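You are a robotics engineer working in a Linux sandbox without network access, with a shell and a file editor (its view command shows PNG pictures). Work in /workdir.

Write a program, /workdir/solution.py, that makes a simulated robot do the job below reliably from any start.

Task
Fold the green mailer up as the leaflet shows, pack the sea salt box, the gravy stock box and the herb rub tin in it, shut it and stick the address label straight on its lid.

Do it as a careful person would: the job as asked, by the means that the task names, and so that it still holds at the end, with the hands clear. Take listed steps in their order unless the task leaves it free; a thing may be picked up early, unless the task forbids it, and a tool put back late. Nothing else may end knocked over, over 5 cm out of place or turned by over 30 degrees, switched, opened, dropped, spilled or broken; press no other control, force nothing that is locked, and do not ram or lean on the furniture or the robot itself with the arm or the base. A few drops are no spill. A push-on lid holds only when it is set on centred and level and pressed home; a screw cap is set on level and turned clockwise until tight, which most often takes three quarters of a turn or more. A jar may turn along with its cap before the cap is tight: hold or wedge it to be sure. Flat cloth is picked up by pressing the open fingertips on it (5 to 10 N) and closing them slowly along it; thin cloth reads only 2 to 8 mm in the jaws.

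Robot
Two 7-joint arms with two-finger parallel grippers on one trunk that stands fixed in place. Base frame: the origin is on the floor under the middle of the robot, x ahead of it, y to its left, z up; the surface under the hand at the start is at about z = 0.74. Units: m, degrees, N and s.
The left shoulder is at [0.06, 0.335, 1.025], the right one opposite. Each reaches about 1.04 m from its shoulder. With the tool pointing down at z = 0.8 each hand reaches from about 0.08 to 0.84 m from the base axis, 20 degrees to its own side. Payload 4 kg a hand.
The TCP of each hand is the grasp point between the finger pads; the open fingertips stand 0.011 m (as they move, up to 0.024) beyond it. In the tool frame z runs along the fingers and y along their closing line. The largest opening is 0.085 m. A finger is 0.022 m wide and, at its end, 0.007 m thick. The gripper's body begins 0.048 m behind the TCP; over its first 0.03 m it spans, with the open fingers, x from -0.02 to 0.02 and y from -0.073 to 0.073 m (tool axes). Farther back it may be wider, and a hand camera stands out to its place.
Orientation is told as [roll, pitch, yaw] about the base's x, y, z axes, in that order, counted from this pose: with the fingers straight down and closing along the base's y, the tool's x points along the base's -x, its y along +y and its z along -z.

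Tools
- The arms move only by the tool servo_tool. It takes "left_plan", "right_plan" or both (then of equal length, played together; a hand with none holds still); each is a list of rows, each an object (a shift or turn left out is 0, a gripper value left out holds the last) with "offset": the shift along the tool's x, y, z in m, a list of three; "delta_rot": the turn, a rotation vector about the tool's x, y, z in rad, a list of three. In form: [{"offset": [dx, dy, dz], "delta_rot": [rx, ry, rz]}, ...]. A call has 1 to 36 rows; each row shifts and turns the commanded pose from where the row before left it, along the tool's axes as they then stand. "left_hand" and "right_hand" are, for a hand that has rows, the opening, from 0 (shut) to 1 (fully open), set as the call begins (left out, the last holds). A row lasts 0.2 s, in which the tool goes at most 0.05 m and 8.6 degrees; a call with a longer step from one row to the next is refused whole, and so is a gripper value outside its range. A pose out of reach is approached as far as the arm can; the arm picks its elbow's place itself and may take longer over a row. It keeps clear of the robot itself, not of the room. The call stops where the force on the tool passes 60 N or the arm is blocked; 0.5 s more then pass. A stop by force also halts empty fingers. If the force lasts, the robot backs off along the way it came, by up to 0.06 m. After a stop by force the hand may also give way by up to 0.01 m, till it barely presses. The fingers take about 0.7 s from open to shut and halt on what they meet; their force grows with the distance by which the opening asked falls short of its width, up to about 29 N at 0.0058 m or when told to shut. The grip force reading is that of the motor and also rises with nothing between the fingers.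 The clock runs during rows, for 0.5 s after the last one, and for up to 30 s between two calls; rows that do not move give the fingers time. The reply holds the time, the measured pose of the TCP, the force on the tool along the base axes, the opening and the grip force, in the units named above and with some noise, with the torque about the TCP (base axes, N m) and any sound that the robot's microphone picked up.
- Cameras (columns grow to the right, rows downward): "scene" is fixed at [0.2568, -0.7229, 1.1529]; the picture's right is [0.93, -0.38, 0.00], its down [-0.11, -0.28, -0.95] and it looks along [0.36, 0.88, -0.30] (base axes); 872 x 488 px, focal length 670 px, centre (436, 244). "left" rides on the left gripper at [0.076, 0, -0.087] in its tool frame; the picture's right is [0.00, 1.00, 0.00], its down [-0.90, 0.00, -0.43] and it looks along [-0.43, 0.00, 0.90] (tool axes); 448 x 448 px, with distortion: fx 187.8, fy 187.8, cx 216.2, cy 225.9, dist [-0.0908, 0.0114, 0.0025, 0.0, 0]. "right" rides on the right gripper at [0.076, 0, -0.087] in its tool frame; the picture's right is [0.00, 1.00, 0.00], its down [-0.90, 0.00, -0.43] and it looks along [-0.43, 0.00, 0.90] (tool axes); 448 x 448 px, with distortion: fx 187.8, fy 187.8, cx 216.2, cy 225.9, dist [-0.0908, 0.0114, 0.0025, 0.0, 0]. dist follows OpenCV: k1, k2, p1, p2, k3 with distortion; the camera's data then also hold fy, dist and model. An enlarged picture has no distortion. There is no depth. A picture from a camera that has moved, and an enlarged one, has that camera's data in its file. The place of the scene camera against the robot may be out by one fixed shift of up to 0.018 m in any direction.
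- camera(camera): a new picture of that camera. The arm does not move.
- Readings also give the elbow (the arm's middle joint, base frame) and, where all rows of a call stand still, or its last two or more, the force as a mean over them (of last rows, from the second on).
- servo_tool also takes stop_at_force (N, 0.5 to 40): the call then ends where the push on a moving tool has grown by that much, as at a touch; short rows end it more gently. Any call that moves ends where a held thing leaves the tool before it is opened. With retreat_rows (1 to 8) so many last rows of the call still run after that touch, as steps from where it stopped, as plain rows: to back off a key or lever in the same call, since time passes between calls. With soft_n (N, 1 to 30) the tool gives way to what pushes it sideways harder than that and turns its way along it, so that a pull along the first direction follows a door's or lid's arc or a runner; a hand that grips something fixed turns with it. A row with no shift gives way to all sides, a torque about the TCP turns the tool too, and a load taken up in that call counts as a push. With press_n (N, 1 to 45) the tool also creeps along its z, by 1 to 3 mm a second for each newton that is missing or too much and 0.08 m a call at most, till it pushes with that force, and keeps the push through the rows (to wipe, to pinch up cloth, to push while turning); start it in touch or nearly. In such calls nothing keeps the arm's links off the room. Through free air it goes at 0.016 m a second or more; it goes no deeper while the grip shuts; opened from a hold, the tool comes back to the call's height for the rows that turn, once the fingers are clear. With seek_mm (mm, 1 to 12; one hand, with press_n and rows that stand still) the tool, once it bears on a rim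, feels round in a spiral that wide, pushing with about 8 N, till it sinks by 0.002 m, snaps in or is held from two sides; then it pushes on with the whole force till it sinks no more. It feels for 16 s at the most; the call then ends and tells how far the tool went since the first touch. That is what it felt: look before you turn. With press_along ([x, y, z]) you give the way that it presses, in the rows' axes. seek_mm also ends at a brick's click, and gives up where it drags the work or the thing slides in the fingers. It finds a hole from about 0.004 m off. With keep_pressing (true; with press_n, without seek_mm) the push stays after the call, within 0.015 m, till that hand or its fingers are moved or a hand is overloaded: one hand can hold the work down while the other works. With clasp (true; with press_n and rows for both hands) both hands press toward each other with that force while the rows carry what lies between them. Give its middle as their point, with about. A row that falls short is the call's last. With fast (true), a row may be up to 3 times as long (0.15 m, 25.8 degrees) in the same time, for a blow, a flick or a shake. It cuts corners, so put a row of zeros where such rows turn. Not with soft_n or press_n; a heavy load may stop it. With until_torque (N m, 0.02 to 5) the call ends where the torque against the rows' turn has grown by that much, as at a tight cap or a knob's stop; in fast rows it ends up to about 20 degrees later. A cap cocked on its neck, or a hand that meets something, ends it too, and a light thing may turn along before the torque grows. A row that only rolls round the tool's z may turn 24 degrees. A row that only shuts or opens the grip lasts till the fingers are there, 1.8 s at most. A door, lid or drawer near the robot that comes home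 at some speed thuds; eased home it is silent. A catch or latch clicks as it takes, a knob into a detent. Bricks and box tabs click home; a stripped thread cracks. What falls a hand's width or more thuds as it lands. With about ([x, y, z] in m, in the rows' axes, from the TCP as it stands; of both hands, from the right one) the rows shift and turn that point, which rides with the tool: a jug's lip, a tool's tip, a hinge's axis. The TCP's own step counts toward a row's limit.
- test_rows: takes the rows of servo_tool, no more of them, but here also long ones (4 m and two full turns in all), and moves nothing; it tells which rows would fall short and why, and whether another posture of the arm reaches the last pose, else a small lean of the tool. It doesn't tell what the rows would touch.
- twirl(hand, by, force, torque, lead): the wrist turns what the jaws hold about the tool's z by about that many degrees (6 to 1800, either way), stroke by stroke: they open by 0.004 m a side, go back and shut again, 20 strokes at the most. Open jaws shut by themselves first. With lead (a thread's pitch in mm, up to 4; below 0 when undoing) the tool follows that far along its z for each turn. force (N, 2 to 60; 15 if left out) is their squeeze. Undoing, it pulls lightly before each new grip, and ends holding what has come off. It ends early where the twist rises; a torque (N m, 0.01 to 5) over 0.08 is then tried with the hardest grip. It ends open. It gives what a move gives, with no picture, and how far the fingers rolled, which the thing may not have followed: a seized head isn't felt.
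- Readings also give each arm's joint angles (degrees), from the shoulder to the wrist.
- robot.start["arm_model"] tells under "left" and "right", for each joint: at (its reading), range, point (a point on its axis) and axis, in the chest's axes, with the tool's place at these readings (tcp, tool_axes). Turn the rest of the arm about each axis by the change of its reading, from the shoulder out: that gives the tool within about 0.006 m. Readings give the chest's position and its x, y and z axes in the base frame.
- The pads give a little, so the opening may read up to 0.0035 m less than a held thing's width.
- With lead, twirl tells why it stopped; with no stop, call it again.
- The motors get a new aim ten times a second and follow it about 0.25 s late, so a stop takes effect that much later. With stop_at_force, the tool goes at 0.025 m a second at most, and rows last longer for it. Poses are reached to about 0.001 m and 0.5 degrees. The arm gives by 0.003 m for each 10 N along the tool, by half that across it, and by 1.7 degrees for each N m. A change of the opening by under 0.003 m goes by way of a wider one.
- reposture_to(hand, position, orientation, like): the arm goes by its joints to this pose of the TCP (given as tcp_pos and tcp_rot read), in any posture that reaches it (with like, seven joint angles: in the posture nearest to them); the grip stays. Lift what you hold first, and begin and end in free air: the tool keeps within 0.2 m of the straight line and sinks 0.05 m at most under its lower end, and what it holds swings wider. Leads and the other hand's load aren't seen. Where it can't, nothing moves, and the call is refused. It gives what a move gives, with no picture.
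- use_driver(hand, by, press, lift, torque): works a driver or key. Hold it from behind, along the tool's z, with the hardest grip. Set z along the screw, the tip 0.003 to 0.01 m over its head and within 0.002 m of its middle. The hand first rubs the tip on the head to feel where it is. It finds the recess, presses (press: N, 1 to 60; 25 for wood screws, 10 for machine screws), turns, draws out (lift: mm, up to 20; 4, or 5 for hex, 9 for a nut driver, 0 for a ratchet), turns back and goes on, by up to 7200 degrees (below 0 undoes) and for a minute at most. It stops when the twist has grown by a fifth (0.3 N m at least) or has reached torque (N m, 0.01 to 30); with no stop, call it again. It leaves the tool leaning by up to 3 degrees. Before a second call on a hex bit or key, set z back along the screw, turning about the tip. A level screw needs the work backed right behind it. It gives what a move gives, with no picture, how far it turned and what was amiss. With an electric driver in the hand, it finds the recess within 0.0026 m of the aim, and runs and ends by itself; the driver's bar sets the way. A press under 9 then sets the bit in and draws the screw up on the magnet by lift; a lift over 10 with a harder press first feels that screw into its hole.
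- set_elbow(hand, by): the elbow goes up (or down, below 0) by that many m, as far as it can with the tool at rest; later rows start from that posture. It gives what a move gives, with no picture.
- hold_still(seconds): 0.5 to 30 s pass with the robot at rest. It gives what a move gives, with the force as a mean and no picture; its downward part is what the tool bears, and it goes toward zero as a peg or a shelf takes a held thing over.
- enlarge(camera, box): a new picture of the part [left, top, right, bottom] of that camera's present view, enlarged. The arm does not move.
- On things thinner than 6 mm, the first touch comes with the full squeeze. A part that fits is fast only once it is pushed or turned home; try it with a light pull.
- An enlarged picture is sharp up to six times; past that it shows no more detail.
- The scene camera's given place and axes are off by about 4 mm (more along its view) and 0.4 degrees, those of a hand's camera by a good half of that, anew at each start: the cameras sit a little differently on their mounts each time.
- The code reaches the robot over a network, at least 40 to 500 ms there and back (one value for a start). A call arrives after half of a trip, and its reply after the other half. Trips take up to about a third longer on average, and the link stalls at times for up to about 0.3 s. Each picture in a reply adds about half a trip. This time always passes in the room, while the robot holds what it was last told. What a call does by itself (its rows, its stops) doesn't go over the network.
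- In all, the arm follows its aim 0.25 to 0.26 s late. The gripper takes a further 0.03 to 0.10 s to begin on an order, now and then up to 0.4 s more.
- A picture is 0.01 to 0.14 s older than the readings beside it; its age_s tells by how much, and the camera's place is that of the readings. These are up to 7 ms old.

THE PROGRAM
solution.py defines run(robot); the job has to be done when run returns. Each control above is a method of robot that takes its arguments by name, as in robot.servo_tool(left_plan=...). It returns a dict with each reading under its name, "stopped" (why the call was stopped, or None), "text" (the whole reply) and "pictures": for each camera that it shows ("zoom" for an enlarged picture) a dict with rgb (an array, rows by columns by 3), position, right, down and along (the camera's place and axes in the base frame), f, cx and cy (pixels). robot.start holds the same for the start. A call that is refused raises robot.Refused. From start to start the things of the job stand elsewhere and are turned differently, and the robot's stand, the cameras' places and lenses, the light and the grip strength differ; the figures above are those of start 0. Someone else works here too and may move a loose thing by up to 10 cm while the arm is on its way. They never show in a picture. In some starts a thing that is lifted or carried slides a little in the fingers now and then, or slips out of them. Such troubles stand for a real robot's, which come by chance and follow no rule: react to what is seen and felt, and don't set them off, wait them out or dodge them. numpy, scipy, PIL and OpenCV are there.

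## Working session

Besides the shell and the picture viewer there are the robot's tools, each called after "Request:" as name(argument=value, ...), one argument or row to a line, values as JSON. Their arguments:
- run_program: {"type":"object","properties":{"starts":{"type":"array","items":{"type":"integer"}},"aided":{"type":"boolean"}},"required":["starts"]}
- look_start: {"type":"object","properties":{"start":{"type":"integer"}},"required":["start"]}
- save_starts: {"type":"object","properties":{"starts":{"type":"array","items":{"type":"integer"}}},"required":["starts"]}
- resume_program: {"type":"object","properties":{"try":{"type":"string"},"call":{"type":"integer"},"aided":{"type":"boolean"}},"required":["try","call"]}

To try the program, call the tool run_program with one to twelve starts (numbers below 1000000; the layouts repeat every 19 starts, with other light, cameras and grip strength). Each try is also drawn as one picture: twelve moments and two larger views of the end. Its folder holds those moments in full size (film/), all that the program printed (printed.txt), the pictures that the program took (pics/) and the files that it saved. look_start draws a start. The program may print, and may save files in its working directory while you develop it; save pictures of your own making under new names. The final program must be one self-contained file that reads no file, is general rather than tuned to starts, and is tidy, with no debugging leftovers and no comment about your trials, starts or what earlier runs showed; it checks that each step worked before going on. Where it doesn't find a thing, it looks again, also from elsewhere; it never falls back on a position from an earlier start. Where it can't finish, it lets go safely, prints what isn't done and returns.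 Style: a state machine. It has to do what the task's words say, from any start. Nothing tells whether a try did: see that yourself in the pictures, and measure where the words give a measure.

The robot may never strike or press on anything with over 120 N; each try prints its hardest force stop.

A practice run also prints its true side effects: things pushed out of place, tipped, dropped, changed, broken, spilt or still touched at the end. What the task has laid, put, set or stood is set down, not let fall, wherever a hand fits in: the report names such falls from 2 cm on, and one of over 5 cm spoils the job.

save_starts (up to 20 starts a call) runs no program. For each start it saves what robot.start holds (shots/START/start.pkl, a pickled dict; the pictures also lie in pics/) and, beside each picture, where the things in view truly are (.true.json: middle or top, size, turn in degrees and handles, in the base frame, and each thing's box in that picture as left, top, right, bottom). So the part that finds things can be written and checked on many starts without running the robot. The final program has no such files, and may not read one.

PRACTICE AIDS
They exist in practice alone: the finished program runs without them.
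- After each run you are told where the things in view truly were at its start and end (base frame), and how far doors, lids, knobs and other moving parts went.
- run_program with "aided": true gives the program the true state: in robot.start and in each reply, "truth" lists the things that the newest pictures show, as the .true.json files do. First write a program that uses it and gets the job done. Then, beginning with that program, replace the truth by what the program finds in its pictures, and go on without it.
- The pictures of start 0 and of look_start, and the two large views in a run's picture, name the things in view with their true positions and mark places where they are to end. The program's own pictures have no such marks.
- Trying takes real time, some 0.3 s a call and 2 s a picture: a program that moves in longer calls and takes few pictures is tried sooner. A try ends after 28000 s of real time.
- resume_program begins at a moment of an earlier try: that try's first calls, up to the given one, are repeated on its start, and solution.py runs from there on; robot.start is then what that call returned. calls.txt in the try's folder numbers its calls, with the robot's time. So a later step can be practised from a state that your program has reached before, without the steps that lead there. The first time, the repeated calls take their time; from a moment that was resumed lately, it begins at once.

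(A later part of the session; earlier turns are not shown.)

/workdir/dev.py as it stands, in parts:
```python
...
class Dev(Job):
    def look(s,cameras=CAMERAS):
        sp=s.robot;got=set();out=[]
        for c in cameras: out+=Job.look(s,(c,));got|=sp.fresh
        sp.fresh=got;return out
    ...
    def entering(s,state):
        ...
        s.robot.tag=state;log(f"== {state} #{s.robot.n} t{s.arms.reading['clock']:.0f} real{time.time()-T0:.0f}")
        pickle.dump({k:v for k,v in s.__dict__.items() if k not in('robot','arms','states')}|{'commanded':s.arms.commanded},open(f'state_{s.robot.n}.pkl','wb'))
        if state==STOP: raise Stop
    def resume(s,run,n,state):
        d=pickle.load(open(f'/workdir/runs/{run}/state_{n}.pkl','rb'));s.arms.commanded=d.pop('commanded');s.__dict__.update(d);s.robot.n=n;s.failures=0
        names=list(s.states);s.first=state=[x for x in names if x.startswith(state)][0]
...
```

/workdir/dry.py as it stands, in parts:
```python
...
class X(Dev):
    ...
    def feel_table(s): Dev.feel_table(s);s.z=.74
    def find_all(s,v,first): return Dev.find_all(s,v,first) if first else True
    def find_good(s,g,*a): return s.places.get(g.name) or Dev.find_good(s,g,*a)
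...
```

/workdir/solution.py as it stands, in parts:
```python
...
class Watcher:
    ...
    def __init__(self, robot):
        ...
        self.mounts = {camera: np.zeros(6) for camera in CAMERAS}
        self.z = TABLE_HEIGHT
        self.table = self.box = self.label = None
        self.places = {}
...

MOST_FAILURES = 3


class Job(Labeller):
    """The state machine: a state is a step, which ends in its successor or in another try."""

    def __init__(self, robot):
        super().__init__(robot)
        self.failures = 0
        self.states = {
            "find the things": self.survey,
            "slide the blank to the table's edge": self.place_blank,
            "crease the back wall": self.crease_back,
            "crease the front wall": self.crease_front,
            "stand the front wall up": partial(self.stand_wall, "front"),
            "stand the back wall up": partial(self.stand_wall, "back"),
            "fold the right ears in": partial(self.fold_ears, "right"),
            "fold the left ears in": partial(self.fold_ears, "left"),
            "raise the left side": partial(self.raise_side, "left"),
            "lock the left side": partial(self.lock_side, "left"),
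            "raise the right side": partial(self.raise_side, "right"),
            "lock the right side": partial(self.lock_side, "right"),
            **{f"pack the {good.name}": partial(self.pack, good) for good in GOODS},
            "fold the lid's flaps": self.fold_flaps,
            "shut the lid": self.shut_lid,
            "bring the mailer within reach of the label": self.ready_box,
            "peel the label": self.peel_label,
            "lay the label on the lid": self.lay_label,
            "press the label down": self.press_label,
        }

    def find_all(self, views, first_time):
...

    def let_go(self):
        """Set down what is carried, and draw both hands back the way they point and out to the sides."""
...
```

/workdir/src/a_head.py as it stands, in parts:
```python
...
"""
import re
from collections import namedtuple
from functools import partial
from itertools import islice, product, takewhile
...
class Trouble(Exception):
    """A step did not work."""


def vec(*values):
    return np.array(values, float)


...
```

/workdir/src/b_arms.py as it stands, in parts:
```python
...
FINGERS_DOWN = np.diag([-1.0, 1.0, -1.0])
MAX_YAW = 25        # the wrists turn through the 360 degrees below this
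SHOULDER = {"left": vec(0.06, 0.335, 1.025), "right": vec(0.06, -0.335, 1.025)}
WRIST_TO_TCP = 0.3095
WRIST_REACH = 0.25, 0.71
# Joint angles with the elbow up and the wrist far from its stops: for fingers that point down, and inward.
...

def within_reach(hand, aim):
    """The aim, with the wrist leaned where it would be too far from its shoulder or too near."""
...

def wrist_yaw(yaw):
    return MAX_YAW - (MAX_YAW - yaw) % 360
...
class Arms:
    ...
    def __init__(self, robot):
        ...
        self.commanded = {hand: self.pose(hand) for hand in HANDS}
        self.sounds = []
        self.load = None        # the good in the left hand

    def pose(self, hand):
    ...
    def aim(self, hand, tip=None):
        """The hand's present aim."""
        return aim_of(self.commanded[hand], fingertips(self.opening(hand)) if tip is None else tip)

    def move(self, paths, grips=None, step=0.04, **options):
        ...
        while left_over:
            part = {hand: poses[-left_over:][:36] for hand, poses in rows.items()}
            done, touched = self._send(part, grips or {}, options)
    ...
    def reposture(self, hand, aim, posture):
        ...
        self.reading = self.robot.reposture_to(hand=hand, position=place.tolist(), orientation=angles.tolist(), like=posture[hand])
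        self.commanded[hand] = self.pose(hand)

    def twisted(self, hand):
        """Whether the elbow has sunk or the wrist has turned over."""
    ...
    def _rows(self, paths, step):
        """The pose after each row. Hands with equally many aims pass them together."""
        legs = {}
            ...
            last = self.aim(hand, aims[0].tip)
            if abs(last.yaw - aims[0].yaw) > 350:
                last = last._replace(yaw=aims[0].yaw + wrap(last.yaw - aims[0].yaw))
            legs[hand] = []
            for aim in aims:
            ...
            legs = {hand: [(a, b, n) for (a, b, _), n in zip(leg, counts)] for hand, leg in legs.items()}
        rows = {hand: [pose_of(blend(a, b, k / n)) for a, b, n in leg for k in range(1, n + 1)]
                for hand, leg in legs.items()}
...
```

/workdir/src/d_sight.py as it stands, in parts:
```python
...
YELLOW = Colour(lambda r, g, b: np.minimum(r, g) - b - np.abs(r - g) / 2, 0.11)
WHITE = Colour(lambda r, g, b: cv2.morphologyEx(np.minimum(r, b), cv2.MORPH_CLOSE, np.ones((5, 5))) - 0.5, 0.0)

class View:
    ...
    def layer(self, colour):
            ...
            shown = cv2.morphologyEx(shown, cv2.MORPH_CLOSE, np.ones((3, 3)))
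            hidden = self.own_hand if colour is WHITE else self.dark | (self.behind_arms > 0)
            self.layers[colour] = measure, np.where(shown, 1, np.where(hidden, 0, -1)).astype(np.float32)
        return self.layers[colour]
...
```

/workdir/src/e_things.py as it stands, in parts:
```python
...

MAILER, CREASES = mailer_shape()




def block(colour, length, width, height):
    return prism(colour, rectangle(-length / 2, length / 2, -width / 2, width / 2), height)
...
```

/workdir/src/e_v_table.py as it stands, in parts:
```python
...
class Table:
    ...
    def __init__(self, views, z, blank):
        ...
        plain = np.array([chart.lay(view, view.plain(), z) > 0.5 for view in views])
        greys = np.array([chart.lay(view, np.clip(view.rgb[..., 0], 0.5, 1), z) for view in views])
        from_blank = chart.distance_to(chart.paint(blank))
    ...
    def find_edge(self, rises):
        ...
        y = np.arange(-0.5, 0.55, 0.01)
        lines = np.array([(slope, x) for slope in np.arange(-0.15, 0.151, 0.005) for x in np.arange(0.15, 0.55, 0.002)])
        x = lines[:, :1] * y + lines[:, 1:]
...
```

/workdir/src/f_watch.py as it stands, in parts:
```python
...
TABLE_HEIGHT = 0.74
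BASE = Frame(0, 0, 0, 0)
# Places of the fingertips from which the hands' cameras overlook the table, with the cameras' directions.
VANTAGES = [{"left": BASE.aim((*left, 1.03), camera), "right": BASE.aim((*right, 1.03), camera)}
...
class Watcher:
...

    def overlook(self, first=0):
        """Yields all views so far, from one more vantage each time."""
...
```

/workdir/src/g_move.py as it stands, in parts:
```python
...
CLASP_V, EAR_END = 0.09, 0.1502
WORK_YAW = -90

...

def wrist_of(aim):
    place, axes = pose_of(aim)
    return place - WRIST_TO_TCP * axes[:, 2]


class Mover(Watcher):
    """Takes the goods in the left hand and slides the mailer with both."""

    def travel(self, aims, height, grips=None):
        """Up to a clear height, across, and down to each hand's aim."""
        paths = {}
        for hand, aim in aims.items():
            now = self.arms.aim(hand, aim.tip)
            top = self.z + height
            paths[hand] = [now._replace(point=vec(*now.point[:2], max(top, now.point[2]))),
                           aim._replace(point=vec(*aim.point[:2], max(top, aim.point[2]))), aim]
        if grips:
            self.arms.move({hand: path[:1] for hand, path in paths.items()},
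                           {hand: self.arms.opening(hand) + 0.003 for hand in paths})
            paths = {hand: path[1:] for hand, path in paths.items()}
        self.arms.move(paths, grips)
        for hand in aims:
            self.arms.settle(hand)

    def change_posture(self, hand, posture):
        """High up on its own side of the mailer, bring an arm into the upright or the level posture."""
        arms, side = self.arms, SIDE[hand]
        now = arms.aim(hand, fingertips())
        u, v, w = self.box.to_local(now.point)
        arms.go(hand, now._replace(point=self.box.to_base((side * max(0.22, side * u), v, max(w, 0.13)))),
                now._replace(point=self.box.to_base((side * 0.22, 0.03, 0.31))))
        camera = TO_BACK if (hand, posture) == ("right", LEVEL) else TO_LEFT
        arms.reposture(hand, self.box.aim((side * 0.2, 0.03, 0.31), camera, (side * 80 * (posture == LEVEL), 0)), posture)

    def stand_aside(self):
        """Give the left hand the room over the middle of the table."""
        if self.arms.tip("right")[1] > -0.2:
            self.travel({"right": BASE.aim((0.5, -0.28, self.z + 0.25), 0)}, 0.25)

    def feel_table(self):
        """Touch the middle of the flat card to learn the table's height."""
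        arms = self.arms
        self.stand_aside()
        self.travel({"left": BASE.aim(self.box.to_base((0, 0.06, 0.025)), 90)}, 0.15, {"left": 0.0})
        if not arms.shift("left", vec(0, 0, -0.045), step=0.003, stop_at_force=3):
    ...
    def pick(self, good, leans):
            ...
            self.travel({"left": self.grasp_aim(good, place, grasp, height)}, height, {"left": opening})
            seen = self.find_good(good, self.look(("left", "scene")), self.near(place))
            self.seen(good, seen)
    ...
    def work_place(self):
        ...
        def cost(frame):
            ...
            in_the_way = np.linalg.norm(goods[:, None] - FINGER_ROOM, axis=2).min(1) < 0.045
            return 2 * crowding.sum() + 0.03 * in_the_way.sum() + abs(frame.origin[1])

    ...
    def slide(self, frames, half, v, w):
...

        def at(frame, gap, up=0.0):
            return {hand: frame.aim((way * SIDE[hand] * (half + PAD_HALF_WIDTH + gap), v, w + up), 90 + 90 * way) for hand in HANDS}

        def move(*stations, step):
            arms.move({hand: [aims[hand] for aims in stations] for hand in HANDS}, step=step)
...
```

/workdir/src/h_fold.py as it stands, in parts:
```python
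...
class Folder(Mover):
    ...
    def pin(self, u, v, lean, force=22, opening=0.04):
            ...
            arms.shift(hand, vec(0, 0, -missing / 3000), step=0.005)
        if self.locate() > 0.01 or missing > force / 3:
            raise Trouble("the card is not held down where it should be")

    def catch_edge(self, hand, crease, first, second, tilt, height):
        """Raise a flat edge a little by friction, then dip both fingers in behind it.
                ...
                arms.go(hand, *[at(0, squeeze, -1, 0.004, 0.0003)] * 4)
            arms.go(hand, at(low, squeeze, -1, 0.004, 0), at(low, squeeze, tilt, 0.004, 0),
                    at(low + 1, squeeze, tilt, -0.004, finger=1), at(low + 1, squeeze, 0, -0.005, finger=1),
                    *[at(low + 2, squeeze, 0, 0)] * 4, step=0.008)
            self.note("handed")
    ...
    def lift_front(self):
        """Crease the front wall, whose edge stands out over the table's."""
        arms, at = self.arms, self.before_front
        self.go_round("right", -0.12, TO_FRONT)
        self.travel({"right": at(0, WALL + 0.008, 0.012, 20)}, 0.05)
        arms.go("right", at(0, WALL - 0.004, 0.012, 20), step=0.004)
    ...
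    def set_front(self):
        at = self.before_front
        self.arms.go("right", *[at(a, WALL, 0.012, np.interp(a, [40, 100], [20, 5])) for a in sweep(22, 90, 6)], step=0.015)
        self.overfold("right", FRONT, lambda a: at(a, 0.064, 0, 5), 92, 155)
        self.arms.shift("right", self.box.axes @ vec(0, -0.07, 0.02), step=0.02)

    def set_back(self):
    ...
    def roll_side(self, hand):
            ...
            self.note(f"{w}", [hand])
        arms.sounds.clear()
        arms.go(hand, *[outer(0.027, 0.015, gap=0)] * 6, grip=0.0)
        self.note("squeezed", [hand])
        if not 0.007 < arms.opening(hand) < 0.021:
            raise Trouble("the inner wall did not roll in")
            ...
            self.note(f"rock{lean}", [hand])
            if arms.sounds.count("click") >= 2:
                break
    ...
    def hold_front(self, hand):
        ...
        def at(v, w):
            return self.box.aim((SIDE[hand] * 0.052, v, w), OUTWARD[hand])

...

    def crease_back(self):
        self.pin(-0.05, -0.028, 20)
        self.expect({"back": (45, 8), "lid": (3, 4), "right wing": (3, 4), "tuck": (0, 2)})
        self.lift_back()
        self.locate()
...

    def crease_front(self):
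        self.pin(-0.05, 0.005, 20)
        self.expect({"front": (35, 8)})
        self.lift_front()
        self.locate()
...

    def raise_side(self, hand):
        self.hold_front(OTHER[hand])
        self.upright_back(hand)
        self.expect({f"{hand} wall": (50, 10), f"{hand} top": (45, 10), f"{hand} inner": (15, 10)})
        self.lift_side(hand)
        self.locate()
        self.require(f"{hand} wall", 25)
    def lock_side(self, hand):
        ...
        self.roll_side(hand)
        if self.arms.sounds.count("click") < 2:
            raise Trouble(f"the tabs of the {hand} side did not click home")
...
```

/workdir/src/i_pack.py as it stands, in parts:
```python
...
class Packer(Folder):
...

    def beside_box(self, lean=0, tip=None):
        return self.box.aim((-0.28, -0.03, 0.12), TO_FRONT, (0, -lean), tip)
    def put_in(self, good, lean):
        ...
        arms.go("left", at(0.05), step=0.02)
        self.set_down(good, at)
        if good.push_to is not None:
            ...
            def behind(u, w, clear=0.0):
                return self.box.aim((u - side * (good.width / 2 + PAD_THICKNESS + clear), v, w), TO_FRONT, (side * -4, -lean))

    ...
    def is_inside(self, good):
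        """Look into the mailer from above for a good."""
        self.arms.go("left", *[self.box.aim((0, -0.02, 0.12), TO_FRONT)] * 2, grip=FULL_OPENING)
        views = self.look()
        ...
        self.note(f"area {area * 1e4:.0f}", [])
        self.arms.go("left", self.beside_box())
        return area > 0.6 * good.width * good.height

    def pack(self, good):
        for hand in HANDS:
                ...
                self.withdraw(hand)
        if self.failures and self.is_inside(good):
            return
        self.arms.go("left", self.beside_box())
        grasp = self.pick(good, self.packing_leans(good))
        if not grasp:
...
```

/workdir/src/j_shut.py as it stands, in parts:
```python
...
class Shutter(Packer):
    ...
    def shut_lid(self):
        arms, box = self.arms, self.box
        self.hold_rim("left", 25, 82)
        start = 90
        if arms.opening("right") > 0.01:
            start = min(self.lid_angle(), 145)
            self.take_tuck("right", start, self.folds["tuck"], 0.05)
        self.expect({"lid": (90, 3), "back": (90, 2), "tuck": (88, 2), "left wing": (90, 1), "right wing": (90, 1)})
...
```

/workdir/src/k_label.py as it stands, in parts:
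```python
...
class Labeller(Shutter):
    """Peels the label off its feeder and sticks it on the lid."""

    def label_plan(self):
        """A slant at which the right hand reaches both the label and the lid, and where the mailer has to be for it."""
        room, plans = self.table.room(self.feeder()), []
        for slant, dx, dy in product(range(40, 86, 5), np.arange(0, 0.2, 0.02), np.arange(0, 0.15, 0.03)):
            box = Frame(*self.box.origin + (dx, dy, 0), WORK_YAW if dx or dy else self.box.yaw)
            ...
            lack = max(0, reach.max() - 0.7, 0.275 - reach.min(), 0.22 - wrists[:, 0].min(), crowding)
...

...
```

```bash
cd /workdir && cat > /tmp/p1.py <<'E'
from ed import *
# ---- head
sub('a_','''from collections import namedtuple
''','''from collections import Counter, namedtuple
from contextlib import suppress
''')
sub('a_','''    """A step did not work."""
''','''    """A step did not work."""


class OutOfReach(Trouble):
    """An arm could not follow its rows."""
''')
# ---- arms
sub('b_','''MAX_YAW = 25        # the wrists turn through the 360 degrees below this
''','''MAX_YAW = 25        # as a rule the wrists turn through the 360 degrees below this
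''')
sub('b_','''WRIST_TO_TCP = 0.3095
''','''UPPER_ARM, FOREARM, WRIST_TO_TCP = 0.421, 0.315, 0.3095
''')
between('b_','def within_reach','def wrist_yaw','''def wrist_of(aim):
    place, axes = pose_of(aim)
    return place - WRIST_TO_TCP * axes[:, 2]


def wrist_bend(hand, aim):
    """The angle between the forearm and the tool, with the elbow as high as it goes."""
    line = wrist_of(aim) - SHOULDER[hand]
    distance = np.linalg.norm(line)
    line /= distance
    up = vec(0, 0, 1) - line[2] * line
    along = np.clip((distance ** 2 + FOREARM ** 2 - UPPER_ARM ** 2) / (2 * distance * FOREARM), -1, 1)
    forearm = along * line - np.sqrt(1 - along ** 2) * up / np.linalg.norm(up)
    return np.degrees(np.arccos(np.clip(forearm @ pose_of(aim)[1][:, 2], -1, 1)))


def within_reach(hand, aim):
    """The aim, with the wrist leaned where it would be too far from its shoulder or too near."""
    for _ in range(12):
        back = SHOULDER[hand] - wrist_of(aim)
        excess = np.linalg.norm(back) - np.clip(np.linalg.norm(back), *WRIST_REACH)
        if abs(excess) < 1e-5:
            break
        aim = aim._replace(lean=aim.lean + back[:2] / np.linalg.norm(back[:2]) * np.clip(160 * excess, -8, 8))
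    return aim


''')
between('g_','def wrist_of','class Mover','')
sub('b_','''        self.sounds = []
        self.load = None        # the good in the left hand
''','''        self.yaws = dict.fromkeys(HANDS, MAX_YAW - 180)     # which way round each wrist has been turned
        self.clicks = 0
        self.load = None        # the good in the left hand

    def listen(self, reply):
        self.clicks += reply["text"].count("click")
        return reply
''')
sub('b_','''        return aim_of(self.commanded[hand], fingertips(self.opening(hand)) if tip is None else tip)
''','''        aim = aim_of(self.commanded[hand], fingertips(self.opening(hand)) if tip is None else tip)
        return aim._replace(yaw=self.yaws[hand] + wrap(aim.yaw - self.yaws[hand]))
''')
sub('b_','''part = {hand: poses[-left_over:][:36] for hand, poses in rows.items()}''','''part = {hand: aims[-left_over:][:36] for hand, aims in rows.items()}''')
sub('b_','''        self.commanded[hand] = self.pose(hand)

    def twisted''','''        self.commanded[hand], self.yaws[hand] = self.pose(hand), aim.yaw

    def twisted''')
sub('b_','''        """The pose after each row.''','''        """The aim after each row.''')
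sub('b_','''            if abs(last.yaw - aims[0].yaw) > 350:
                last = last._replace(yaw=aims[0].yaw + wrap(last.yaw - aims[0].yaw))
''','')
between('b_','        rows = {hand: [pose_of(blend',None,'''        rows = {hand: [blend(a, b, k / n) for a, b, n in leg for k in range(1, n + 1)] for hand, leg in legs.items()}
        longest = max(map(len, rows.values()))
        return {hand: aims + aims[-1:] * (longest - len(aims)) for hand, aims in rows.items()}

    def _plan(self, hand, aims):
        """The rows as steps in the tool's own axes."""
        place, axes = self.commanded[hand]
        plan = []
        for next_place, next_axes in map(pose_of, aims):
            offset = axes.T @ (next_place - place)
            spin = Rotation.from_matrix(axes.T @ next_axes).as_rotvec()
            offset *= min(1, 0.0499 / max(np.linalg.norm(offset), 1e-9))
            spin *= min(1, 0.1495 / max(np.linalg.norm(spin), 1e-9))
            plan.append({"offset": offset.round(6).tolist(), "delta_rot": spin.round(6).tolist()})
            place, axes = place + axes @ offset, axes @ Rotation.from_rotvec(spin).as_matrix()
        self.commanded[hand], self.yaws[hand] = (place, axes), aims[-1].yaw
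        return plan

    def _send(self, rows, grips, options):
        """One call; tells how many rows are done and whether a touch ended it."""
        plans = {hand + "_plan": self._plan(hand, aims) for hand, aims in rows.items()}
        openings = {hand + "_hand": float(np.clip(grip / FULL_OPENING, 0, 1)) for hand, grip in grips.items()}
        self.reading = self.listen(self.robot.servo_tool(**plans, **openings, **options))
        stopped, short = self.reading["stopped"] or "", "out of reach" in self.reading["text"]
        wanted = {hand: self.aim(hand) for hand in HANDS}
        gaps = [[gap_between(pose_of(aim), self.pose(hand)) for aim in aims] for hand, aims in rows.items()]
        nearest = int(np.argmin((np.array(gaps) @ [1, 0.002]).sum(0)))
        for hand in HANDS if stopped else rows if short else ():
            self.commanded[hand] = self.pose(hand)
            if hand in rows:
                self.yaws[hand] = rows[hand][nearest].yaw
        if self.load and ("left the tool" in stopped or self.opening("left") < self.load.width - 0.01):
            name, self.load = self.load.name, None
            raise Trouble(f"the {name} slipped out of the hand")
        if not stopped:
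            for hand, (*_, (distance, angle)) in zip(rows, gaps):
                if short and (distance > 0.012 or angle > 5):
                    raise OutOfReach(f"the {hand} hand could not reach its aim")
            return len(gaps[0]), False
        touched = "as much as was asked" in stopped
        if not touched and "left the tool" not in stopped:
            raise Trouble("the arm was stopped: " + stopped)
        for hand in HANDS:
            # A stop also relaxes the hand that holds the work down.
            if hand not in rows and np.linalg.norm(wanted[hand].point - self.aim(hand).point) > 0.003:
                self._send({hand: [wanted[hand]] * 2}, {}, {})
        return nearest, touched
''')
sub('a_','import re\n','')
# ---- vision
sub('d_','np.ones((5, 5))) - 0.5, 0.0)','np.ones((5, 5))) - 0.7, 0.0)')
sub('d_','''            hidden = self.own_hand if colour is WHITE else self.dark | (self.behind_arms > 0)
''','''            hidden = (self.own_hand if colour is WHITE else self.dark) | (self.behind_arms > 0)
            if colour is WHITE:
                shown[hidden] = 0
''')
sub('e_v','np.clip(view.rgb[..., 0], 0.5, 1)','np.clip(view.rgb[..., 0], 0.7, 1)')
sub('e_v','np.arange(0.15, 0.55, 0.002)','np.arange(0.22, 0.55, 0.002)')
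between('f_','    def look(','    def overlook','''    def look(self, cameras=CAMERAS, at=None):
        """New views; an arm hides what is behind it if it is nearer than the frame `at`, by default the mailer."""
        views = []
        for camera in cameras:
            reply = self.arms.listen(self.robot.camera(camera=camera))
            views.append(View(camera, reply["pictures"][camera], self.mounts[camera]))
            for hand in set(HANDS) - {camera}:
                views[-1].mask(self.arms.balls(hand), (at or self.box or TABLE_MIDDLE).origin)
        return views

''')
sub('f_','''BASE = Frame(0, 0, 0, 0)
''','''BASE, TABLE_MIDDLE = Frame(0, 0, 0, 0), Frame(0.55, 0, TABLE_HEIGHT, 0)
''')
sub('e_things','''MAILER, CREASES = mailer_shape()




''','''MAILER, CREASES = mailer_shape()


''')
# ---- moving
between('g_','    def change_posture','    def stand_aside','''    def change_posture(self, hand, posture):
        """High up on its own side of the mailer, bring an arm into the upright or the level posture."""
        arms, side = self.arms, SIDE[hand]
        now = arms.aim(hand, fingertips())
        u, v, w = self.box.to_local(now.point)
        with suppress(OutOfReach):
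            arms.go(hand, now._replace(point=self.box.to_base((side * max(0.22, side * u), v, max(w, 0.13)))),
                    now._replace(point=self.box.to_base((side * 0.22, 0.03, 0.31))))
        camera = TO_BACK if (hand, posture) == ("right", LEVEL) else TO_LEFT
        aim = self.box.aim((side * 0.2, 0.03, 0.31), camera, (side * 80 * (posture == LEVEL), 0))
        try:
            arms.reposture(hand, aim, posture)
        except self.robot.Refused:
            arms.reposture(hand, self.box.aim((side * 0.32, 0.03, 0.33), TO_BACK), UPRIGHT)
            arms.reposture(hand, aim, posture)

''')
sub('g_','+ abs(frame.origin[1])','+ abs(frame.origin[1] - WORK_Y)')
sub('g_','WORK_YAW = -90','WORK_Y, WORK_YAW = 0.05, -90')
sub('g_','''
        def at(frame, gap, up=0.0):
            return {hand: frame.aim((way * SIDE[hand] * (half + PAD_HALF_WIDTH + gap), v, w + up), 90 + 90 * way) for hand in HANDS}
''','''        camera = TO_RIGHT if cos(frames[len(frames) // 2].yaw) > 0.4 else TO_LEFT

        def at(frame, gap, up=0.0):
            return {hand: frame.aim((way * SIDE[hand] * (half + PAD_HALF_WIDTH + gap), v, w + up), camera) for hand in HANDS}
''')
sub('g_','self.look(("left", "scene")), self.near(place))','self.look(("left", "scene"), place), self.near(place))')
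# ---- folding
sub('h_','''            arms.go(hand, at(low, squeeze, -1, 0.004, 0), at(low, squeeze, tilt, 0.004, 0),
                    at(low + 1, squeeze, tilt, -0.004, finger=1), at(low + 1, squeeze, 0, -0.005, finger=1),
''','''            firm = squeeze + 0.0015
            arms.go(hand, at(low, firm, -1, 0.004, 0), at(low, firm, tilt, 0.004, 0),
                    at(low + 1, firm, tilt, -0.004, finger=1), at(low + 1, firm, 0, -0.005, finger=1),
''')
sub('h_','''        arms.sounds.clear()
''','')
sub('h_','if not 0.007 < arms.opening(hand) < 0.021:','if not 0.007 < arms.opening(hand) < 0.032:')
sub('h_','''            if arms.sounds.count("click") >= 2:''','''            if arms.clicks >= 2:''')
sub('h_','''        if self.arms.sounds.count("click") < 2:''','''        if self.arms.clicks < 2:''')
sub('h_','''        self.lift_side(hand)
''','''        self.arms.clicks = 0
        self.lift_side(hand)
''')
sub('h_','''return self.box.aim((SIDE[hand] * 0.052, v, w), OUTWARD[hand])''','''return self.box.aim((SIDE[hand] * 0.05, v, w), OUTWARD[hand], (SIDE[hand] * 10, 0))''')
sub('h_','''        arms, at = self.arms, self.before_front
        self.go_round("right", -0.12, TO_FRONT)
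''','''        arms, at = self.arms, self.before_front
        self.go_round("right", -0.12, TO_FRONT)
''')
sub('h_','''        at = self.before_front
        self.arms.go("right", *[at(a, WALL, 0.012''','''        at = self.before_front
        if np.linalg.norm(self.arms.tip("right") - at(22, WALL, 0.012, 20).point) > 0.05:
            self.go_round("right", -0.15, TO_FRONT)
            self.travel({"right": at(22, WALL + 0.01, 0.012, 20)}, 0.05)
        self.arms.go("right", *[at(a, WALL, 0.012''')
sub('h_','''    def crease_back(self):
        self.pin(''','''    def crease_back(self):
        if self.folds["back"] > 25:
            return
        self.pin(''')
sub('h_','''    def crease_front(self):
        self.pin(''','''    def crease_front(self):
        if self.folds["front"] > 18:
            return
        self.pin(''')
sub('h_','''    def raise_side(self, hand):
        self.hold_front''','''    def raise_side(self, hand):
        if self.folds[f"{hand} wall"] > 25:
            return
        self.hold_front''')
sub('h_','''        self.locate()


''','''        self.locate()
''') if open('/workdir/src/h_fold.py').read().endswith('\n\n') and False else None
s=open('/workdir/src/h_fold.py').read().rstrip()+'\n';open('/workdir/src/h_fold.py','w').write(s)
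# ---- packing
between('i_','    def beside_box','        self.set_down(good, at)','''    def over_box(self, point, lean=(0, 0), tip=None, turned=0):
        """An aim of the left hand with its camera to the front, the wrist turned the long way round."""
        aim = self.box.aim(point, TO_FRONT, lean, tip)
        return aim._replace(yaw=aim.yaw - 360 + turned)

    def beside_box(self, lean=0, tip=None):
        return self.over_box((-0.28, -0.03, 0.12), (0, -lean), tip, 90)

    def put_in(self, good, lean):
        arms, tip = self.arms, fingertips(good.width)
        u, v = good.place

        def at(w, v=v):
            return self.over_box((u, v - good.hold_at, w + CARD), (0, -lean), tip)

        arms.go("left", self.beside_box(lean, tip), blend(self.beside_box(lean, tip), at(0.115, -0.02), 0.5))
        self.locate()
        arms.go("left", at(0.115, -0.02), at(0.083, 0))
        arms.settle("left")
        arms.go("left", at(0.05), step=0.02)
''')
sub('i_','''return self.box.aim((u - side * (good.width / 2 + PAD_THICKNESS + clear), v, w), TO_FRONT, (side * -4, -lean))''','''return self.over_box((u - side * (good.width / 2 + PAD_THICKNESS + clear), v, w), (side * -4, -lean))''')
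sub('i_','''*[self.box.aim((0, -0.02, 0.12), TO_FRONT)] * 2''','''*[self.over_box((0, -0.02, 0.12))] * 2''')
sub('i_','''        if self.failures and self.is_inside(good):
            return
        self.arms.go("left", self.beside_box())
''','''        self.arms.go("left", self.beside_box())
        if self.failures and self.is_inside(good):
            return
''')
# ---- shutting
sub('j_','''        self.hold_rim("left", 25, 82)
        start = 90
        if arms.opening("right") > 0.01:
            start = min(self.lid_angle(), 145)
''','''        if self.folds["lid"] > 85:
            return
        if self.failures:
            self.change_posture("left", LEVEL)
        self.hold_rim("left", 25, 82)
        start = 90
        if self.failures:
            self.locate()
            start = min(self.lid_angle(), 145)
            self.change_posture("right", LEVEL)
''')
# ---- label
sub('k_','''            lack = max(0, reach.max() - 0.7, 0.275 - reach.min(), 0.22 - wrists[:, 0].min(), crowding)
''','''            bend = max(wrist_bend("right", aim) for aim in aims)
            lack = max(0, reach.max() - 0.7, 0.275 - reach.min(), 0.22 - wrists[:, 0].min(), 0.002 * (bend - 112), crowding)
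''')
sub('k_','self.sight_label(self.look())','self.sight_label(self.look(at=self.label))')
sub('k_','self.label_at(self.label, self.look(("left", "scene")))','self.label_at(self.label, self.look(("left", "scene"), self.label))',0)
sub('k_','''        back = vec(*-pose_of(at(0))[1][:2, 2], 0.2)
''','''        self.label_held = False
        back = place.axes @ (1, -0.15, 0.22)
''')
sub('k_','''            raise Trouble("the label is still on its feeder")
''','''            raise Trouble("the label is still on its feeder")
        self.label_held = True

    def return_label(self):
        """Lay the label back on its feeder."""
        self.arms.go("right", *[label_hold(self.label, self.slant, offset) for offset in (*LIFT[::-1], (0, 0, 0.003))], step=0.02)
        self.label_held = False
''')
sub('k_','''    """Peels the label off its feeder and sticks it on the lid."""
''','''    """Peels the label off its feeder and sticks it on the lid."""

    def __init__(self, robot):
        super().__init__(robot)
        self.slant, self.label_held = None, False
''')
sub('k_','''        arms.go("left", place.aim((-0.12, 0, 0.11), TO_LEFT, (-15, 0)))
''','''        arms.go("left", place.aim((-0.12, 0, 0.11 + 0.02 * self.failures), TO_LEFT - 20 * self.failures, (-15, 0)), grip=FULL_OPENING)
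''')
sub('k_','''            print("The label is not seen lying straight on the lid.")''','''            raise Trouble("the label is not seen lying straight on the lid")''')
sub('k_','''        arms.go("left", place.aim((0, 0, 0.02), TO_BACK), grip=0.0)
''','''        self.travel({"left": place.aim((0, 0, 0.02), TO_BACK)}, 0.1, {"left": 0.0})
''')
sub('k_','''        self.travel({"left": place.aim((0, 0, 0.02), TO_BACK)}, 0.1, {"left": 0.0})
        arms.settle("left")
''','''        self.travel({"left": place.aim((0, 0, 0.02), TO_BACK)}, 0.1, {"left": 0.0})
''')
sub('k_','''        spots = [(0, 0), (0, 1)''','''        self.stand_aside()
        spots = [(0, 0), (0, 1)''')
E
python3 /tmp/p1.py && sed -n 60,100p src/k_label.py
```

```text
        label = self.find_label(views, self.near(self.label))
        if not label:
            label = next(filter(None, (self.find_label(views, self.work_area()) for views in self.overlook())), None)
        self.seen(LABEL, label)
        if not label:
            raise Trouble("the label is not to be seen on its feeder")
        self.label = label

    def ready_box(self):
        """Slide the shut mailer to where the label can be laid on it."""
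        for _ in range(4):
            views = next(self.overlook(1))
            self.locate(views)
            self.sight_label(views)
            self.slant, goal = self.label_plan()
            if np.linalg.norm(goal.origin - self.box.origin) < 0.001:
                return
            first, last = state_of(self.box), state_of(Frame(*goal.origin + (0.01, 0, 0), goal.yaw))
            self.slide([frame_of(first + (last - first) * share) for share in np.linspace(0, 1, 9)], HALF_LENGTH + HINGE_W, 0, 0.05)
        raise Trouble("the mailer could not be brought within reach of the label")

    def peel_label(self):
        arms = self.arms

        def at(offset=(0, 0, 0)):
            return label_hold(self.label, self.slant, offset)

        watching = BASE.aim(self.label.origin + (-0.04, 0.2, 0.12), 90, (0, 30))
        self.travel({"left": watching, "right": self.label.aim((0, -0.06, 0.08), self.slant)}, 0.2, dict.fromkeys(HANDS, FULL_OPENING))
        self.sight_label(self.look(at=self.label))
        arms.go("right", at((0.06, -0.06, 0.06)), *map(at, APPROACH), grip=0.016)
        state = self.label_at(self.label, self.look(("left", "scene"), self.label))
        if state is None or np.linalg.norm(state[:3] - self.label.origin) > 0.005:
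            raise Trouble("the label has moved")
        arms.settle("right")
        arms.go("right", at(), step=0.015)
        arms.stay("right", 4, grip=0.0)
        self.note("pinched")
        if arms.opening("right") > 0.003:
            raise Trouble("the fingers did not close on the label")
        arms.go("right", *[at((0, 0, 0.01))] * 3, step=0.002)
```

```bash
cd /workdir && cat > /tmp/p2.py <<'E'
from ed import *
sub('k_','''        self.stand_aside()
        spots =''','''        spots =''')
between('l_','MOST_FAILURES = 3','    def find_all','''MOST_FAILURES = 3


class Job(Labeller):
    """The state machine: a state's step leads on to the next state or, if it fails, to another try."""

    def __init__(self, robot):
        super().__init__(robot)
        self.states = {
            "find the things": self.survey,
            "slide the blank to the table's edge": self.place_blank,
            "crease the back wall": self.crease_back,
            "crease the front wall": self.crease_front,
            "stand the front wall up": partial(self.stand_wall, "front"),
            "stand the back wall up": partial(self.stand_wall, "back"),
            "fold the right ears in": partial(self.fold_ears, "right"),
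            "fold the left ears in": partial(self.fold_ears, "left"),
            "raise the left side": partial(self.raise_side, "left"),
            "lock the left side": partial(self.lock_side, "left"),
            "raise the right side": partial(self.raise_side, "right"),
            "lock the right side": partial(self.lock_side, "right"),
            **{f"pack the {good.name}": partial(self.pack, good) for good in GOODS},
            "fold the lid's flaps": self.fold_flaps,
            "shut the lid": self.shut_lid,
            "bring the mailer within reach of the label": self.ready_box,
            "peel the label": self.peel_label,
            "lay the label on the lid": self.lay_label,
            "press the label down": self.press_label,
        }

''')
sub('f_','''        self.z = TABLE_HEIGHT
''','''        self.failures = 0       # how often the present step has failed
        self.z = TABLE_HEIGHT
''')
between('l_','    def let_go',None,'''    def draw_back(self, hand):
        """Open a hand a little, draw it back the way it points and take it out to its side."""
        arms, side = self.arms, SIDE[hand]
        if arms.tip(hand)[2] < self.z + 0.27:
            arms.stay(hand, 3, grip=min(arms.opening(hand) + 0.015, FULL_OPENING))
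            with suppress(OutOfReach):
                arms.shift(hand, -0.07 * arms.pose(hand)[1][:, 2], step=0.015)
                arms.rise([hand], self.z + 0.13)
        if abs(wrap(self.box.yaw - WORK_YAW)) < 45:
            self.change_posture(hand, UPRIGHT)
            arms.go(hand, self.box.aim((side * 0.28, -0.02, 0.15), TO_FRONT - 30))

    def let_go(self):
        """Set down the good that is carried and take the hands clear; the label stays in the hand."""
        arms = self.arms
        if arms.load:
            arms.load = None
            arms.shift("left", vec(0, 0, self.z - arms.tip("left")[2]), step=0.005, stop_at_force=3)
        # The hand that holds the mailer down is the last to leave.
        for hand in sorted(HANDS, key=lambda hand: arms.force(hand)[2]):
            if hand == "right" and self.label_held:
                arms.rise([hand], self.z + 0.17)
            elif self.box:
                self.draw_back(hand)

    def recover(self, state, giving_up):
        """Get the hands clear after a failure; tells in which state to go on."""
        names = list(self.states)
        try:
            self.let_go()
            if giving_up and self.label_held:
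                self.return_label()
                self.let_go()
            if names.index(state) > 1:
                self.locate()
        except (Trouble, self.robot.Refused) as trouble:
            print(f"After letting go: {trouble}.")
        go_back = state == "peel the label" or state == "crease the back wall" and self.folds["back"] < 4
        return names[names.index(state) - go_back]

    def run(self):
        names, failures = list(self.states), Counter()
        successor = dict(zip(names, names[1:]))
        state = names[0]
        while state:
            self.failures = failures[state]
            try:
                self.entering(state)
                self.states[state]()
                state = successor.get(state)
            except (Trouble, self.robot.Refused) as trouble:
                print(f"Could not {state}: {trouble}.")
                self.failed(trouble)
                failures[state] += 1
                if failures[state] == MOST_FAILURES:
                    self.recover(state, giving_up=True)
                    print("Not done: " + "; ".join(names[names.index(state):]) + ".")
                    return
                state = self.recover(state, giving_up=False)
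        print("The mailer is folded, packed, shut and labelled.")


def run(robot):
    Job(robot).run()
''')
E
python3 /tmp/p2.py && cat > build.py <<'E'
#!/usr/bin/env python3
import sys,glob,re
s=''.join(open(f).read() for f in sorted(glob.glob('/workdir/src/*.py')))
if sys.argv[1]!='final': s+=open('/workdir/dev.py').read()+open('/workdir/'+(sys.argv[2] if len(sys.argv)>2 else 'exp.py')).read()
else: s=''.join(l for l in s.splitlines(True) if not re.match(r'\s*(state, doubt, share = )?self\.(note|snap|seen|checked|planned|entering|failed|hanging|final)\(',l))
compile(s,'s','exec');open('/workdir/solution.py','w').write(s.rstrip()+'\n')
E
python3 - <<'E'
s=open('/workdir/dev.py').read()
s=s.replace("def look(s,cameras=CAMERAS):","def look(s,cameras=CAMERAS,at=None):").replace("Job.look(s,(c,))","Job.look(s,(c,),at)")
s=s.replace("|{'commanded':s.arms.commanded}","|{'commanded':s.arms.commanded,'yaws':s.arms.yaws,'clicks':s.arms.clicks}").replace("s.arms.commanded=d.pop('commanded');","s.arms.commanded=d.pop('commanded');s.arms.yaws=d.pop('yaws',s.arms.yaws);s.arms.clicks=d.pop('clicks',0);")
open('/workdir/dev.py','w').write(s)
E
echo 'MOST_FAILURES=3' > exp.py; ./build.py dev && for n in 7 1 5; do python3 dry.py $n | cut -c1-900; done; grep -n 'click' runs/065_start0/log.txt | head -3
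```

```text
The mailer is folded, packed, shut and labelled.
== find the things #0 t0 real0 == slide the blank to the table's edge #18 t17 real2   plan z0.7400 at [536,72] 154.1 goal [433,60] 33   plan z0.7400 at [515,97] 187.9 goal [433,60] 20   plan z0.7400 at [433,60] 270.0 goal [433,60] 1 == crease the back wall #73 t93 real3 == crease the front wall #88 t125 real3 == stand the front wall up #99 t148 real3 == stand the back wall up #110 t171 real4 == fold the right ears in #123 t207 real4 == fold the left ears in #138 t236 real4 == raise the left side #154 t280 real4 == lock the left side #167 t314 real4 == raise the right side #184 t344 real4 == lock the right side #201 t394 real4 == pack the sea salt box #218 t429 real4 == pack the herb rub tin #249 t480 real4 == pack the gravy stock box #278 t522 real5 == fold the lid's flaps #303 t554 real5 == shut the lid #339 t620 real5 == bring the mailer within reach of the label #363 t669 real5 == pee
The mailer is folded, packed, shut and labelled.
== find the things #0 t0 real0 == slide the blank to the table's edge #18 t17 real2   plan z0.7400 at [569,26] -121.8 goal [497,50] 18   plan z0.7400 at [497,50] -90.0 goal [497,50] 1 == crease the back wall #45 t54 real3 == crease the front wall #60 t86 real3 == stand the front wall up #71 t109 real3 == stand the back wall up #82 t132 real3 == fold the right ears in #95 t168 real3 == fold the left ears in #110 t197 real3 == raise the left side #126 t240 real3 == lock the left side #139 t275 real3 == raise the right side #156 t305 real4 == lock the right side #173 t355 real4 == pack the sea salt box #190 t390 real4 == pack the herb rub tin #221 t446 real4 == pack the gravy stock box #251 t493 real4 == fold the lid's flaps #276 t527 real5 == shut the lid #312 t593 real5 == bring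 the mailer within reach of the label #336 t642 real5 == peel the label #352 t663 real7 == lay the label on the 
The mailer is folded, packed, shut and labelled.
== find the things #0 t0 real0 == slide the blank to the table's edge #18 t17 real2   plan z0.7400 at [585,111] 117.1 goal [437,120] 35   plan z0.7400 at [517,168] 191.1 goal [437,120] 19   plan z0.7400 at [437,120] 270.0 goal [437,120] 1 == crease the back wall #56 t75 real3 == crease the front wall #71 t107 real3 == stand the front wall up #82 t130 real3 == stand the back wall up #93 t153 real3 == fold the right ears in #106 t189 real4 == fold the left ears in #121 t218 real4 == raise the left side #137 t262 real4 == lock the left side #150 t296 real4 == raise the right side #167 t326 real4 == lock the right side #184 t376 real4 == pack the sea salt box #201 t411 real4 == pack the herb rub tin #232 t465 real4 == pack the gravy stock box #261 t508 real5 == fold the lid's flaps #286 t545 real5 == shut the lid #322 t610 real5 == bring the mailer within reach of the label #346 t659 real5 =
66:   >> 183 heard: click, click
90:   >> 224 heard: click, click
```

```bash
cd /workdir && python3 - <<'E'
from ed import *
sub('b_','''        self.clicks += reply["text"].count("click")
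''','''        self.clicks += sum(line.count("click") for line in reply["text"].splitlines() if "heard" in line)
''')
E
./build.py dev; cat vlib.py; ls runs/065_start0/pics | head -24 | tr '\n' ' '; cat jumps.py
```

```text
import sys,glob,json,pickle,time
exec(''.join(open(f).read() for f in sorted(glob.glob('/workdir/src/*.py'))))
np.set_printoptions(precision=4,suppress=True,linewidth=200)
def overlay(view,shape,state,scale=2,reach=2.5):
    im=np.clip(view.rgb*210,0,255).astype(np.uint8)[:,:,::-1];im=cv2.resize(im,None,fx=scale,fy=scale,interpolation=cv2.INTER_CUBIC)
    f=lambda p:np.round(((np.clip(p,-3000,3000)+.5)*scale-.5)*16).astype(np.int32)
    for o in view.project(shape.outlines(state)): cv2.polylines(im,[f(o)],True,(255,0,255),1,cv2.LINE_AA,4)
    idx,miss,_,n=shape.edges_in(view,state,reach)
    for p,m in zip(view.project(shape.points(state)[idx]),miss): cv2.circle(im,tuple(map(int,f(p))),28,(0,255,255) if abs(m)<.6 else (0,0,255) if m>0 else (255,0,0),-1,cv2.LINE_AA,4)
    return im
import os
def load(run):
    run='/workdir/runs/'+run;tr={}
    for l in open(run+'/truth.jsonl'):
        n,tag,t=json.loads(l);tr[n]=(tag,{x['name'].replace('green mailer ',''):x for x in t})
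    out=[];calls=[int(l.split()[0]) for l in open(run+'/calls.txt') if l.split()[-1] in('camera','enlarge')]
    fs=sorted(glob.glob(run+'/pics/*.png'),key=lambda f:int(os.path.basename(f).split('_')[0]))
    calls=([0]*3+calls)[-len(fs):]
    for f,n in zip(fs,calls):
        c=os.path.basename(f)[:-4].split('_')[1]
        if not os.path.exists(f[:-4]+'.json'): continue
        p=json.load(open(f[:-4]+'.json'));p['rgb']=cv2.imread(f)[:,:,::-1];out.append((n,c,p,*tr.get(n,('',{}))))
    return out
def show(v): return np.clip(v.rgb*210,0,255).astype(np.uint8)[:,:,::-1]
def grid(ims,cols,f='/workdir/m0.png'):
    h=max(i.shape[0] for i in ims);w=max(i.shape[1] for i in ims);ims=[np.pad(i,((0,h-i.shape[0]),(0,w-i.shape[1]),(0,0))) for i in ims]
    ims+=[ims[0]*0]*(-len(ims)%cols);cv2.imwrite(f,np.vstack([np.hstack(ims[k:k+cols]) for k in range(0,len(ims),cols)]))
import types
_m=sys.modules['devpick']=types.ModuleType('devpick')
for _c in (Frame,Table,Chart): setattr(_m,_c.__name__,_c)
SHORT={'back wall':'B','front wall':'F','lid':'L','tuck flap':'T','left back ear':'lbe','left front ear':'lfe','right back ear':'rbe','right front ear':'rfe','left outer wall':'lo','left wall top':'lt','left inner wall':'li','right outer wall':'ro','right wall top':'rt','right inner wall':'ri','left lid wing':'lw','right lid wing':'rw'}
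TRUE={'back':'back wall','front':'front wall','tuck':'tuck flap','lid':'lid'}
for h in HANDS: TRUE.update({h+' wall':h+' outer wall',h+' top':h+' wall top',h+' inner':h+' inner wall',h+' wing':h+' lid wing',h+' front ear':h+' front ear',h+' back ear':h+' back ear'})
def cases(run):
    """-> [(dump, views, truth)] for each locate"""
    D=load(run);f=open(f'/workdir/runs/{run}/locates.pkl','rb');out=[]
    while 1:
        try: d=pickle.load(f)
        except EOFError: break
        pics=[];
        for x in [x for x in D if x[0]<=d['n'] and x[1]!='zoom'][::-1]:
            if x[0]!=d['n']-len(pics): break
            pics.append(x)
        T={}
        for x in pics[::-1]: T.update(x[4])
        out.append((d,pics[::-1][-3:],T))
    return out
def views_of(d,pics): return [View(c,p,d['mounts'][c]) for n,c,p,_,_ in pics]
def true_state(d,T):
    m=T['green mailer'];return vec(*m['centre'][:2],d['z'],m['yaw'],*[T[TRUE[c]]['now'] if TRUE[c] in T else d['folds'][c] for c in CREASES])
000_left.json 000_left.png 000_right.json 000_right.png 000_scene.json 000_scene.png 005_left.json 005_left.png 006_right.json 006_right.png 007_scene.json 007_scene.png 009_left.json 009_left.png 010_right.json 010_right.png 013_left.json 013_left.png 014_right.json 014_right.png 017_left.json 017_left.png 018_right.json 018_right.png import sys,glob,json,numpy as np
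for f in sorted(sum([glob.glob(f'/workdir/runs/{r}_*/truth.jsonl') for r in sys.argv[1:]],[])):
    last={};out=[]
    for l in open(f):
        n,tag,T=json.loads(l)
        for t in T:
            k=t['name']
            if k in('green mailer','sea salt box','gravy stock box','herb rub tin','label feeder') or not k.startswith(('green mailer','address')):
                c=np.array(t['centre'])
                if k in last and np.linalg.norm(c-last[k][1])>.012 and not tag.startswith('pack the '+k[:4]): out.append(f"{k[:7]}@{last[k][0]}-{n}({tag[:9]}) {np.round((c-last[k][1])[:2]*1e3).astype(int).tolist()}")
                last[k]=n,c
    print(f.split('/')[3],*out,sep='; ')
```

```bash
cd /workdir && cat > /tmp/t10.py <<'E'
exec(open('/workdir/vlib.py').read())
class R:
    Refused=KeyError
    def __init__(s): s.start=pickle.load(open('/workdir/shots/0/start.pkl','rb'))
for run in sorted(glob.glob('/workdir/runs/06[45]_start*')):
    run=os.path.basename(run);D=load(run)[:8];j=Job(R());T={}
    for d in D: T.update(d[4])
    views=[View(c,p,j.mounts[c]) for k,(n,c,p,_,_) in enumerate(D) if not(k<3 and c=='scene')]
    for v in views:
        if v.camera=='scene': pass
    ok=j.find_all(views,True);l=T.get('address label')
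    print(run,ok,j.table and j.table.edge,j.label and l and ((j.label.origin-l['centre'])*1e3).round(1),j.label and l and round(j.label.yaw-l['yaw'],1))
E
python3 /tmp/t10.py; python3 jumps.py 064 065 | cut -c1-250
```

```text
064_start1 True [-0.005  0.422] [-0.   0.6  1.3] 0.2
064_start13 True [-0.005  0.274] [ 0.3 -1.5  1. ] 0.1
064_start17 True [-0.005  0.326] [-0.5 -0.4  1.3] 0.1
064_start18 True [-0.005  0.274] [ 0.4 -1.2  0.6] -0.4
064_start5 True [-0.01   0.328] [-0.5  0.4  1.2] 0.4
064_start9 True [0.    0.322] [ 1.8 -0.1  1.7] 0.7
065_start0 False [-0.005  0.374] None None
065_start10 True [0.005 0.274] [-0.3 -0.8  0.9] 0.1
065_start11 True [-0.005  0.322] [ 0.7 -0.   0.8] -0.2
065_start17 True [0.    0.326] [-0.5 -0.1  1.2] 0.1
065_start18 True [-0.005  0.274] [ 0.4 -1.2  0.6] -0.4
065_start2 True [0.005 0.274] [ 0.8 -0.9  0.9] -0.3
065_start3 True [-0.01   0.328] [ 0.1 -0.5  1.1] -0.3
065_start4 True [-0.01   0.328] [ 1.3 -0.4  0.4] -0.4
065_start6 True [-0.005  0.374] [-0.1 -2.1  0.9] -0.1
065_start7 True [0.    0.322] [-0.1  0.6  0.9] -0.1
065_start8 True [-0.005  0.374] [ 0.7 -0.   0.9] 0.5
065_start9 True [0.    0.322] [ 1.8 -0.1  1.8] 0.7
064_start1; sea sal@19-20(slide the) [-56, 22]; sea sal@29-30(slide the) [0, 1]; sea sal@30-31(slide the) [131, 29]; sea sal@31-32(slide the) [-4, -2]; green m@41-42(slide the) [-72, 16]; green m@389-409(bring the) [69, 58]
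064_start13; gravy s@25-26(slide the) [0, -1]; gravy s@26-27(slide the) [47, 194]; gravy s@27-28(slide the) [0, -1]; green m@37-38(slide the) [-40, -6]
064_start17
064_start18; green m@21-22(slide the) [-44, -27]
064_start5; gravy s@19-20(slide the) [-50, -29]; gravy s@34-35(slide the) [0, -1]; gravy s@35-36(slide the) [282, 36]; gravy s@36-37(slide the) [-1, 2]; green m@46-47(slide the) [-77, 58]; green m@60-61(slide the) [-74, -47]
064_start9; sea sal@25-26(slide the) [0, 0]; sea sal@26-27(slide the) [138, 20]; sea sal@27-28(slide the) [1, 2]; green m@37-38(slide the) [-96, 10]
065_start0; green m@44-45(slide the) [-23, -58]
065_start10; gravy s@29-30(slide the) [0, 0]; gravy s@30-31(slide the) [-4, 59]; gravy s@31-32(slide the) [1, 1]; green m@41-42(slide the) [-51, -72]; green m@388-389(bring the) [48, 32]
065_start11; herb ru@29-30(slide the) [0, 0]; herb ru@30-31(slide the) [-43, 49]; herb ru@31-32(slide the) [0, 0]; green m@41-42(slide the) [-32, 44]
065_start17; gravy s@29-30(slide the) [0, -1]; gravy s@30-31(slide the) [-45, 83]; gravy s@31-32(slide the) [-2, 1]; green m@41-42(slide the) [5, 17]; green m@391-392(bring the) [89, 3]; gravy s@391-392(bring the) [89, 2]
065_start18; green m@25-26(slide the) [-44, -28]; green m@374-375(bring the) [28, 2]
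065_start2; green m@25-26(slide the) [-11, 6]
065_start3; sea sal@29-30(slide the) [0, 0]; sea sal@30-31(slide the) [208, 66]; sea sal@31-32(slide the) [3, -1]; gravy s@45-46(slide the) [0, -1]; gravy s@46-47(slide the) [8, 62]; gravy s@47-48(slide the) [0, 0]; green m@57-58(slide the) [-89, 52]
065_start4; sea sal@29-30(slide the) [1, 0]; sea sal@30-31(slide the) [-2, 68]; sea sal@31-32(slide the) [1, 4]; green m@41-42(slide the) [-83, 42]
065_start6; green m@25-26(slide the) [-69, -72]
065_start7; herb ru@29-30(slide the) [1, 0]; herb ru@30-31(slide the) [0, 47]; herb ru@31-32(slide the) [-1, 0]; green m@41-42(slide the) [-23, 26]
065_start8; sea sal@29-30(slide the) [0, 0]; sea sal@30-31(slide the) [2, 32]; sea sal@31-32(slide the) [-1, 0]; green m@41-42(slide the) [-91, 12]; green m@442-443(bring the) [68, 32]
065_start9; sea sal@29-30(slide the) [1, 1]; sea sal@30-31(slide the) [136, 21]; sea sal@31-32(slide the) [-1, 2]; green m@41-42(slide the) [-95, 11]
```

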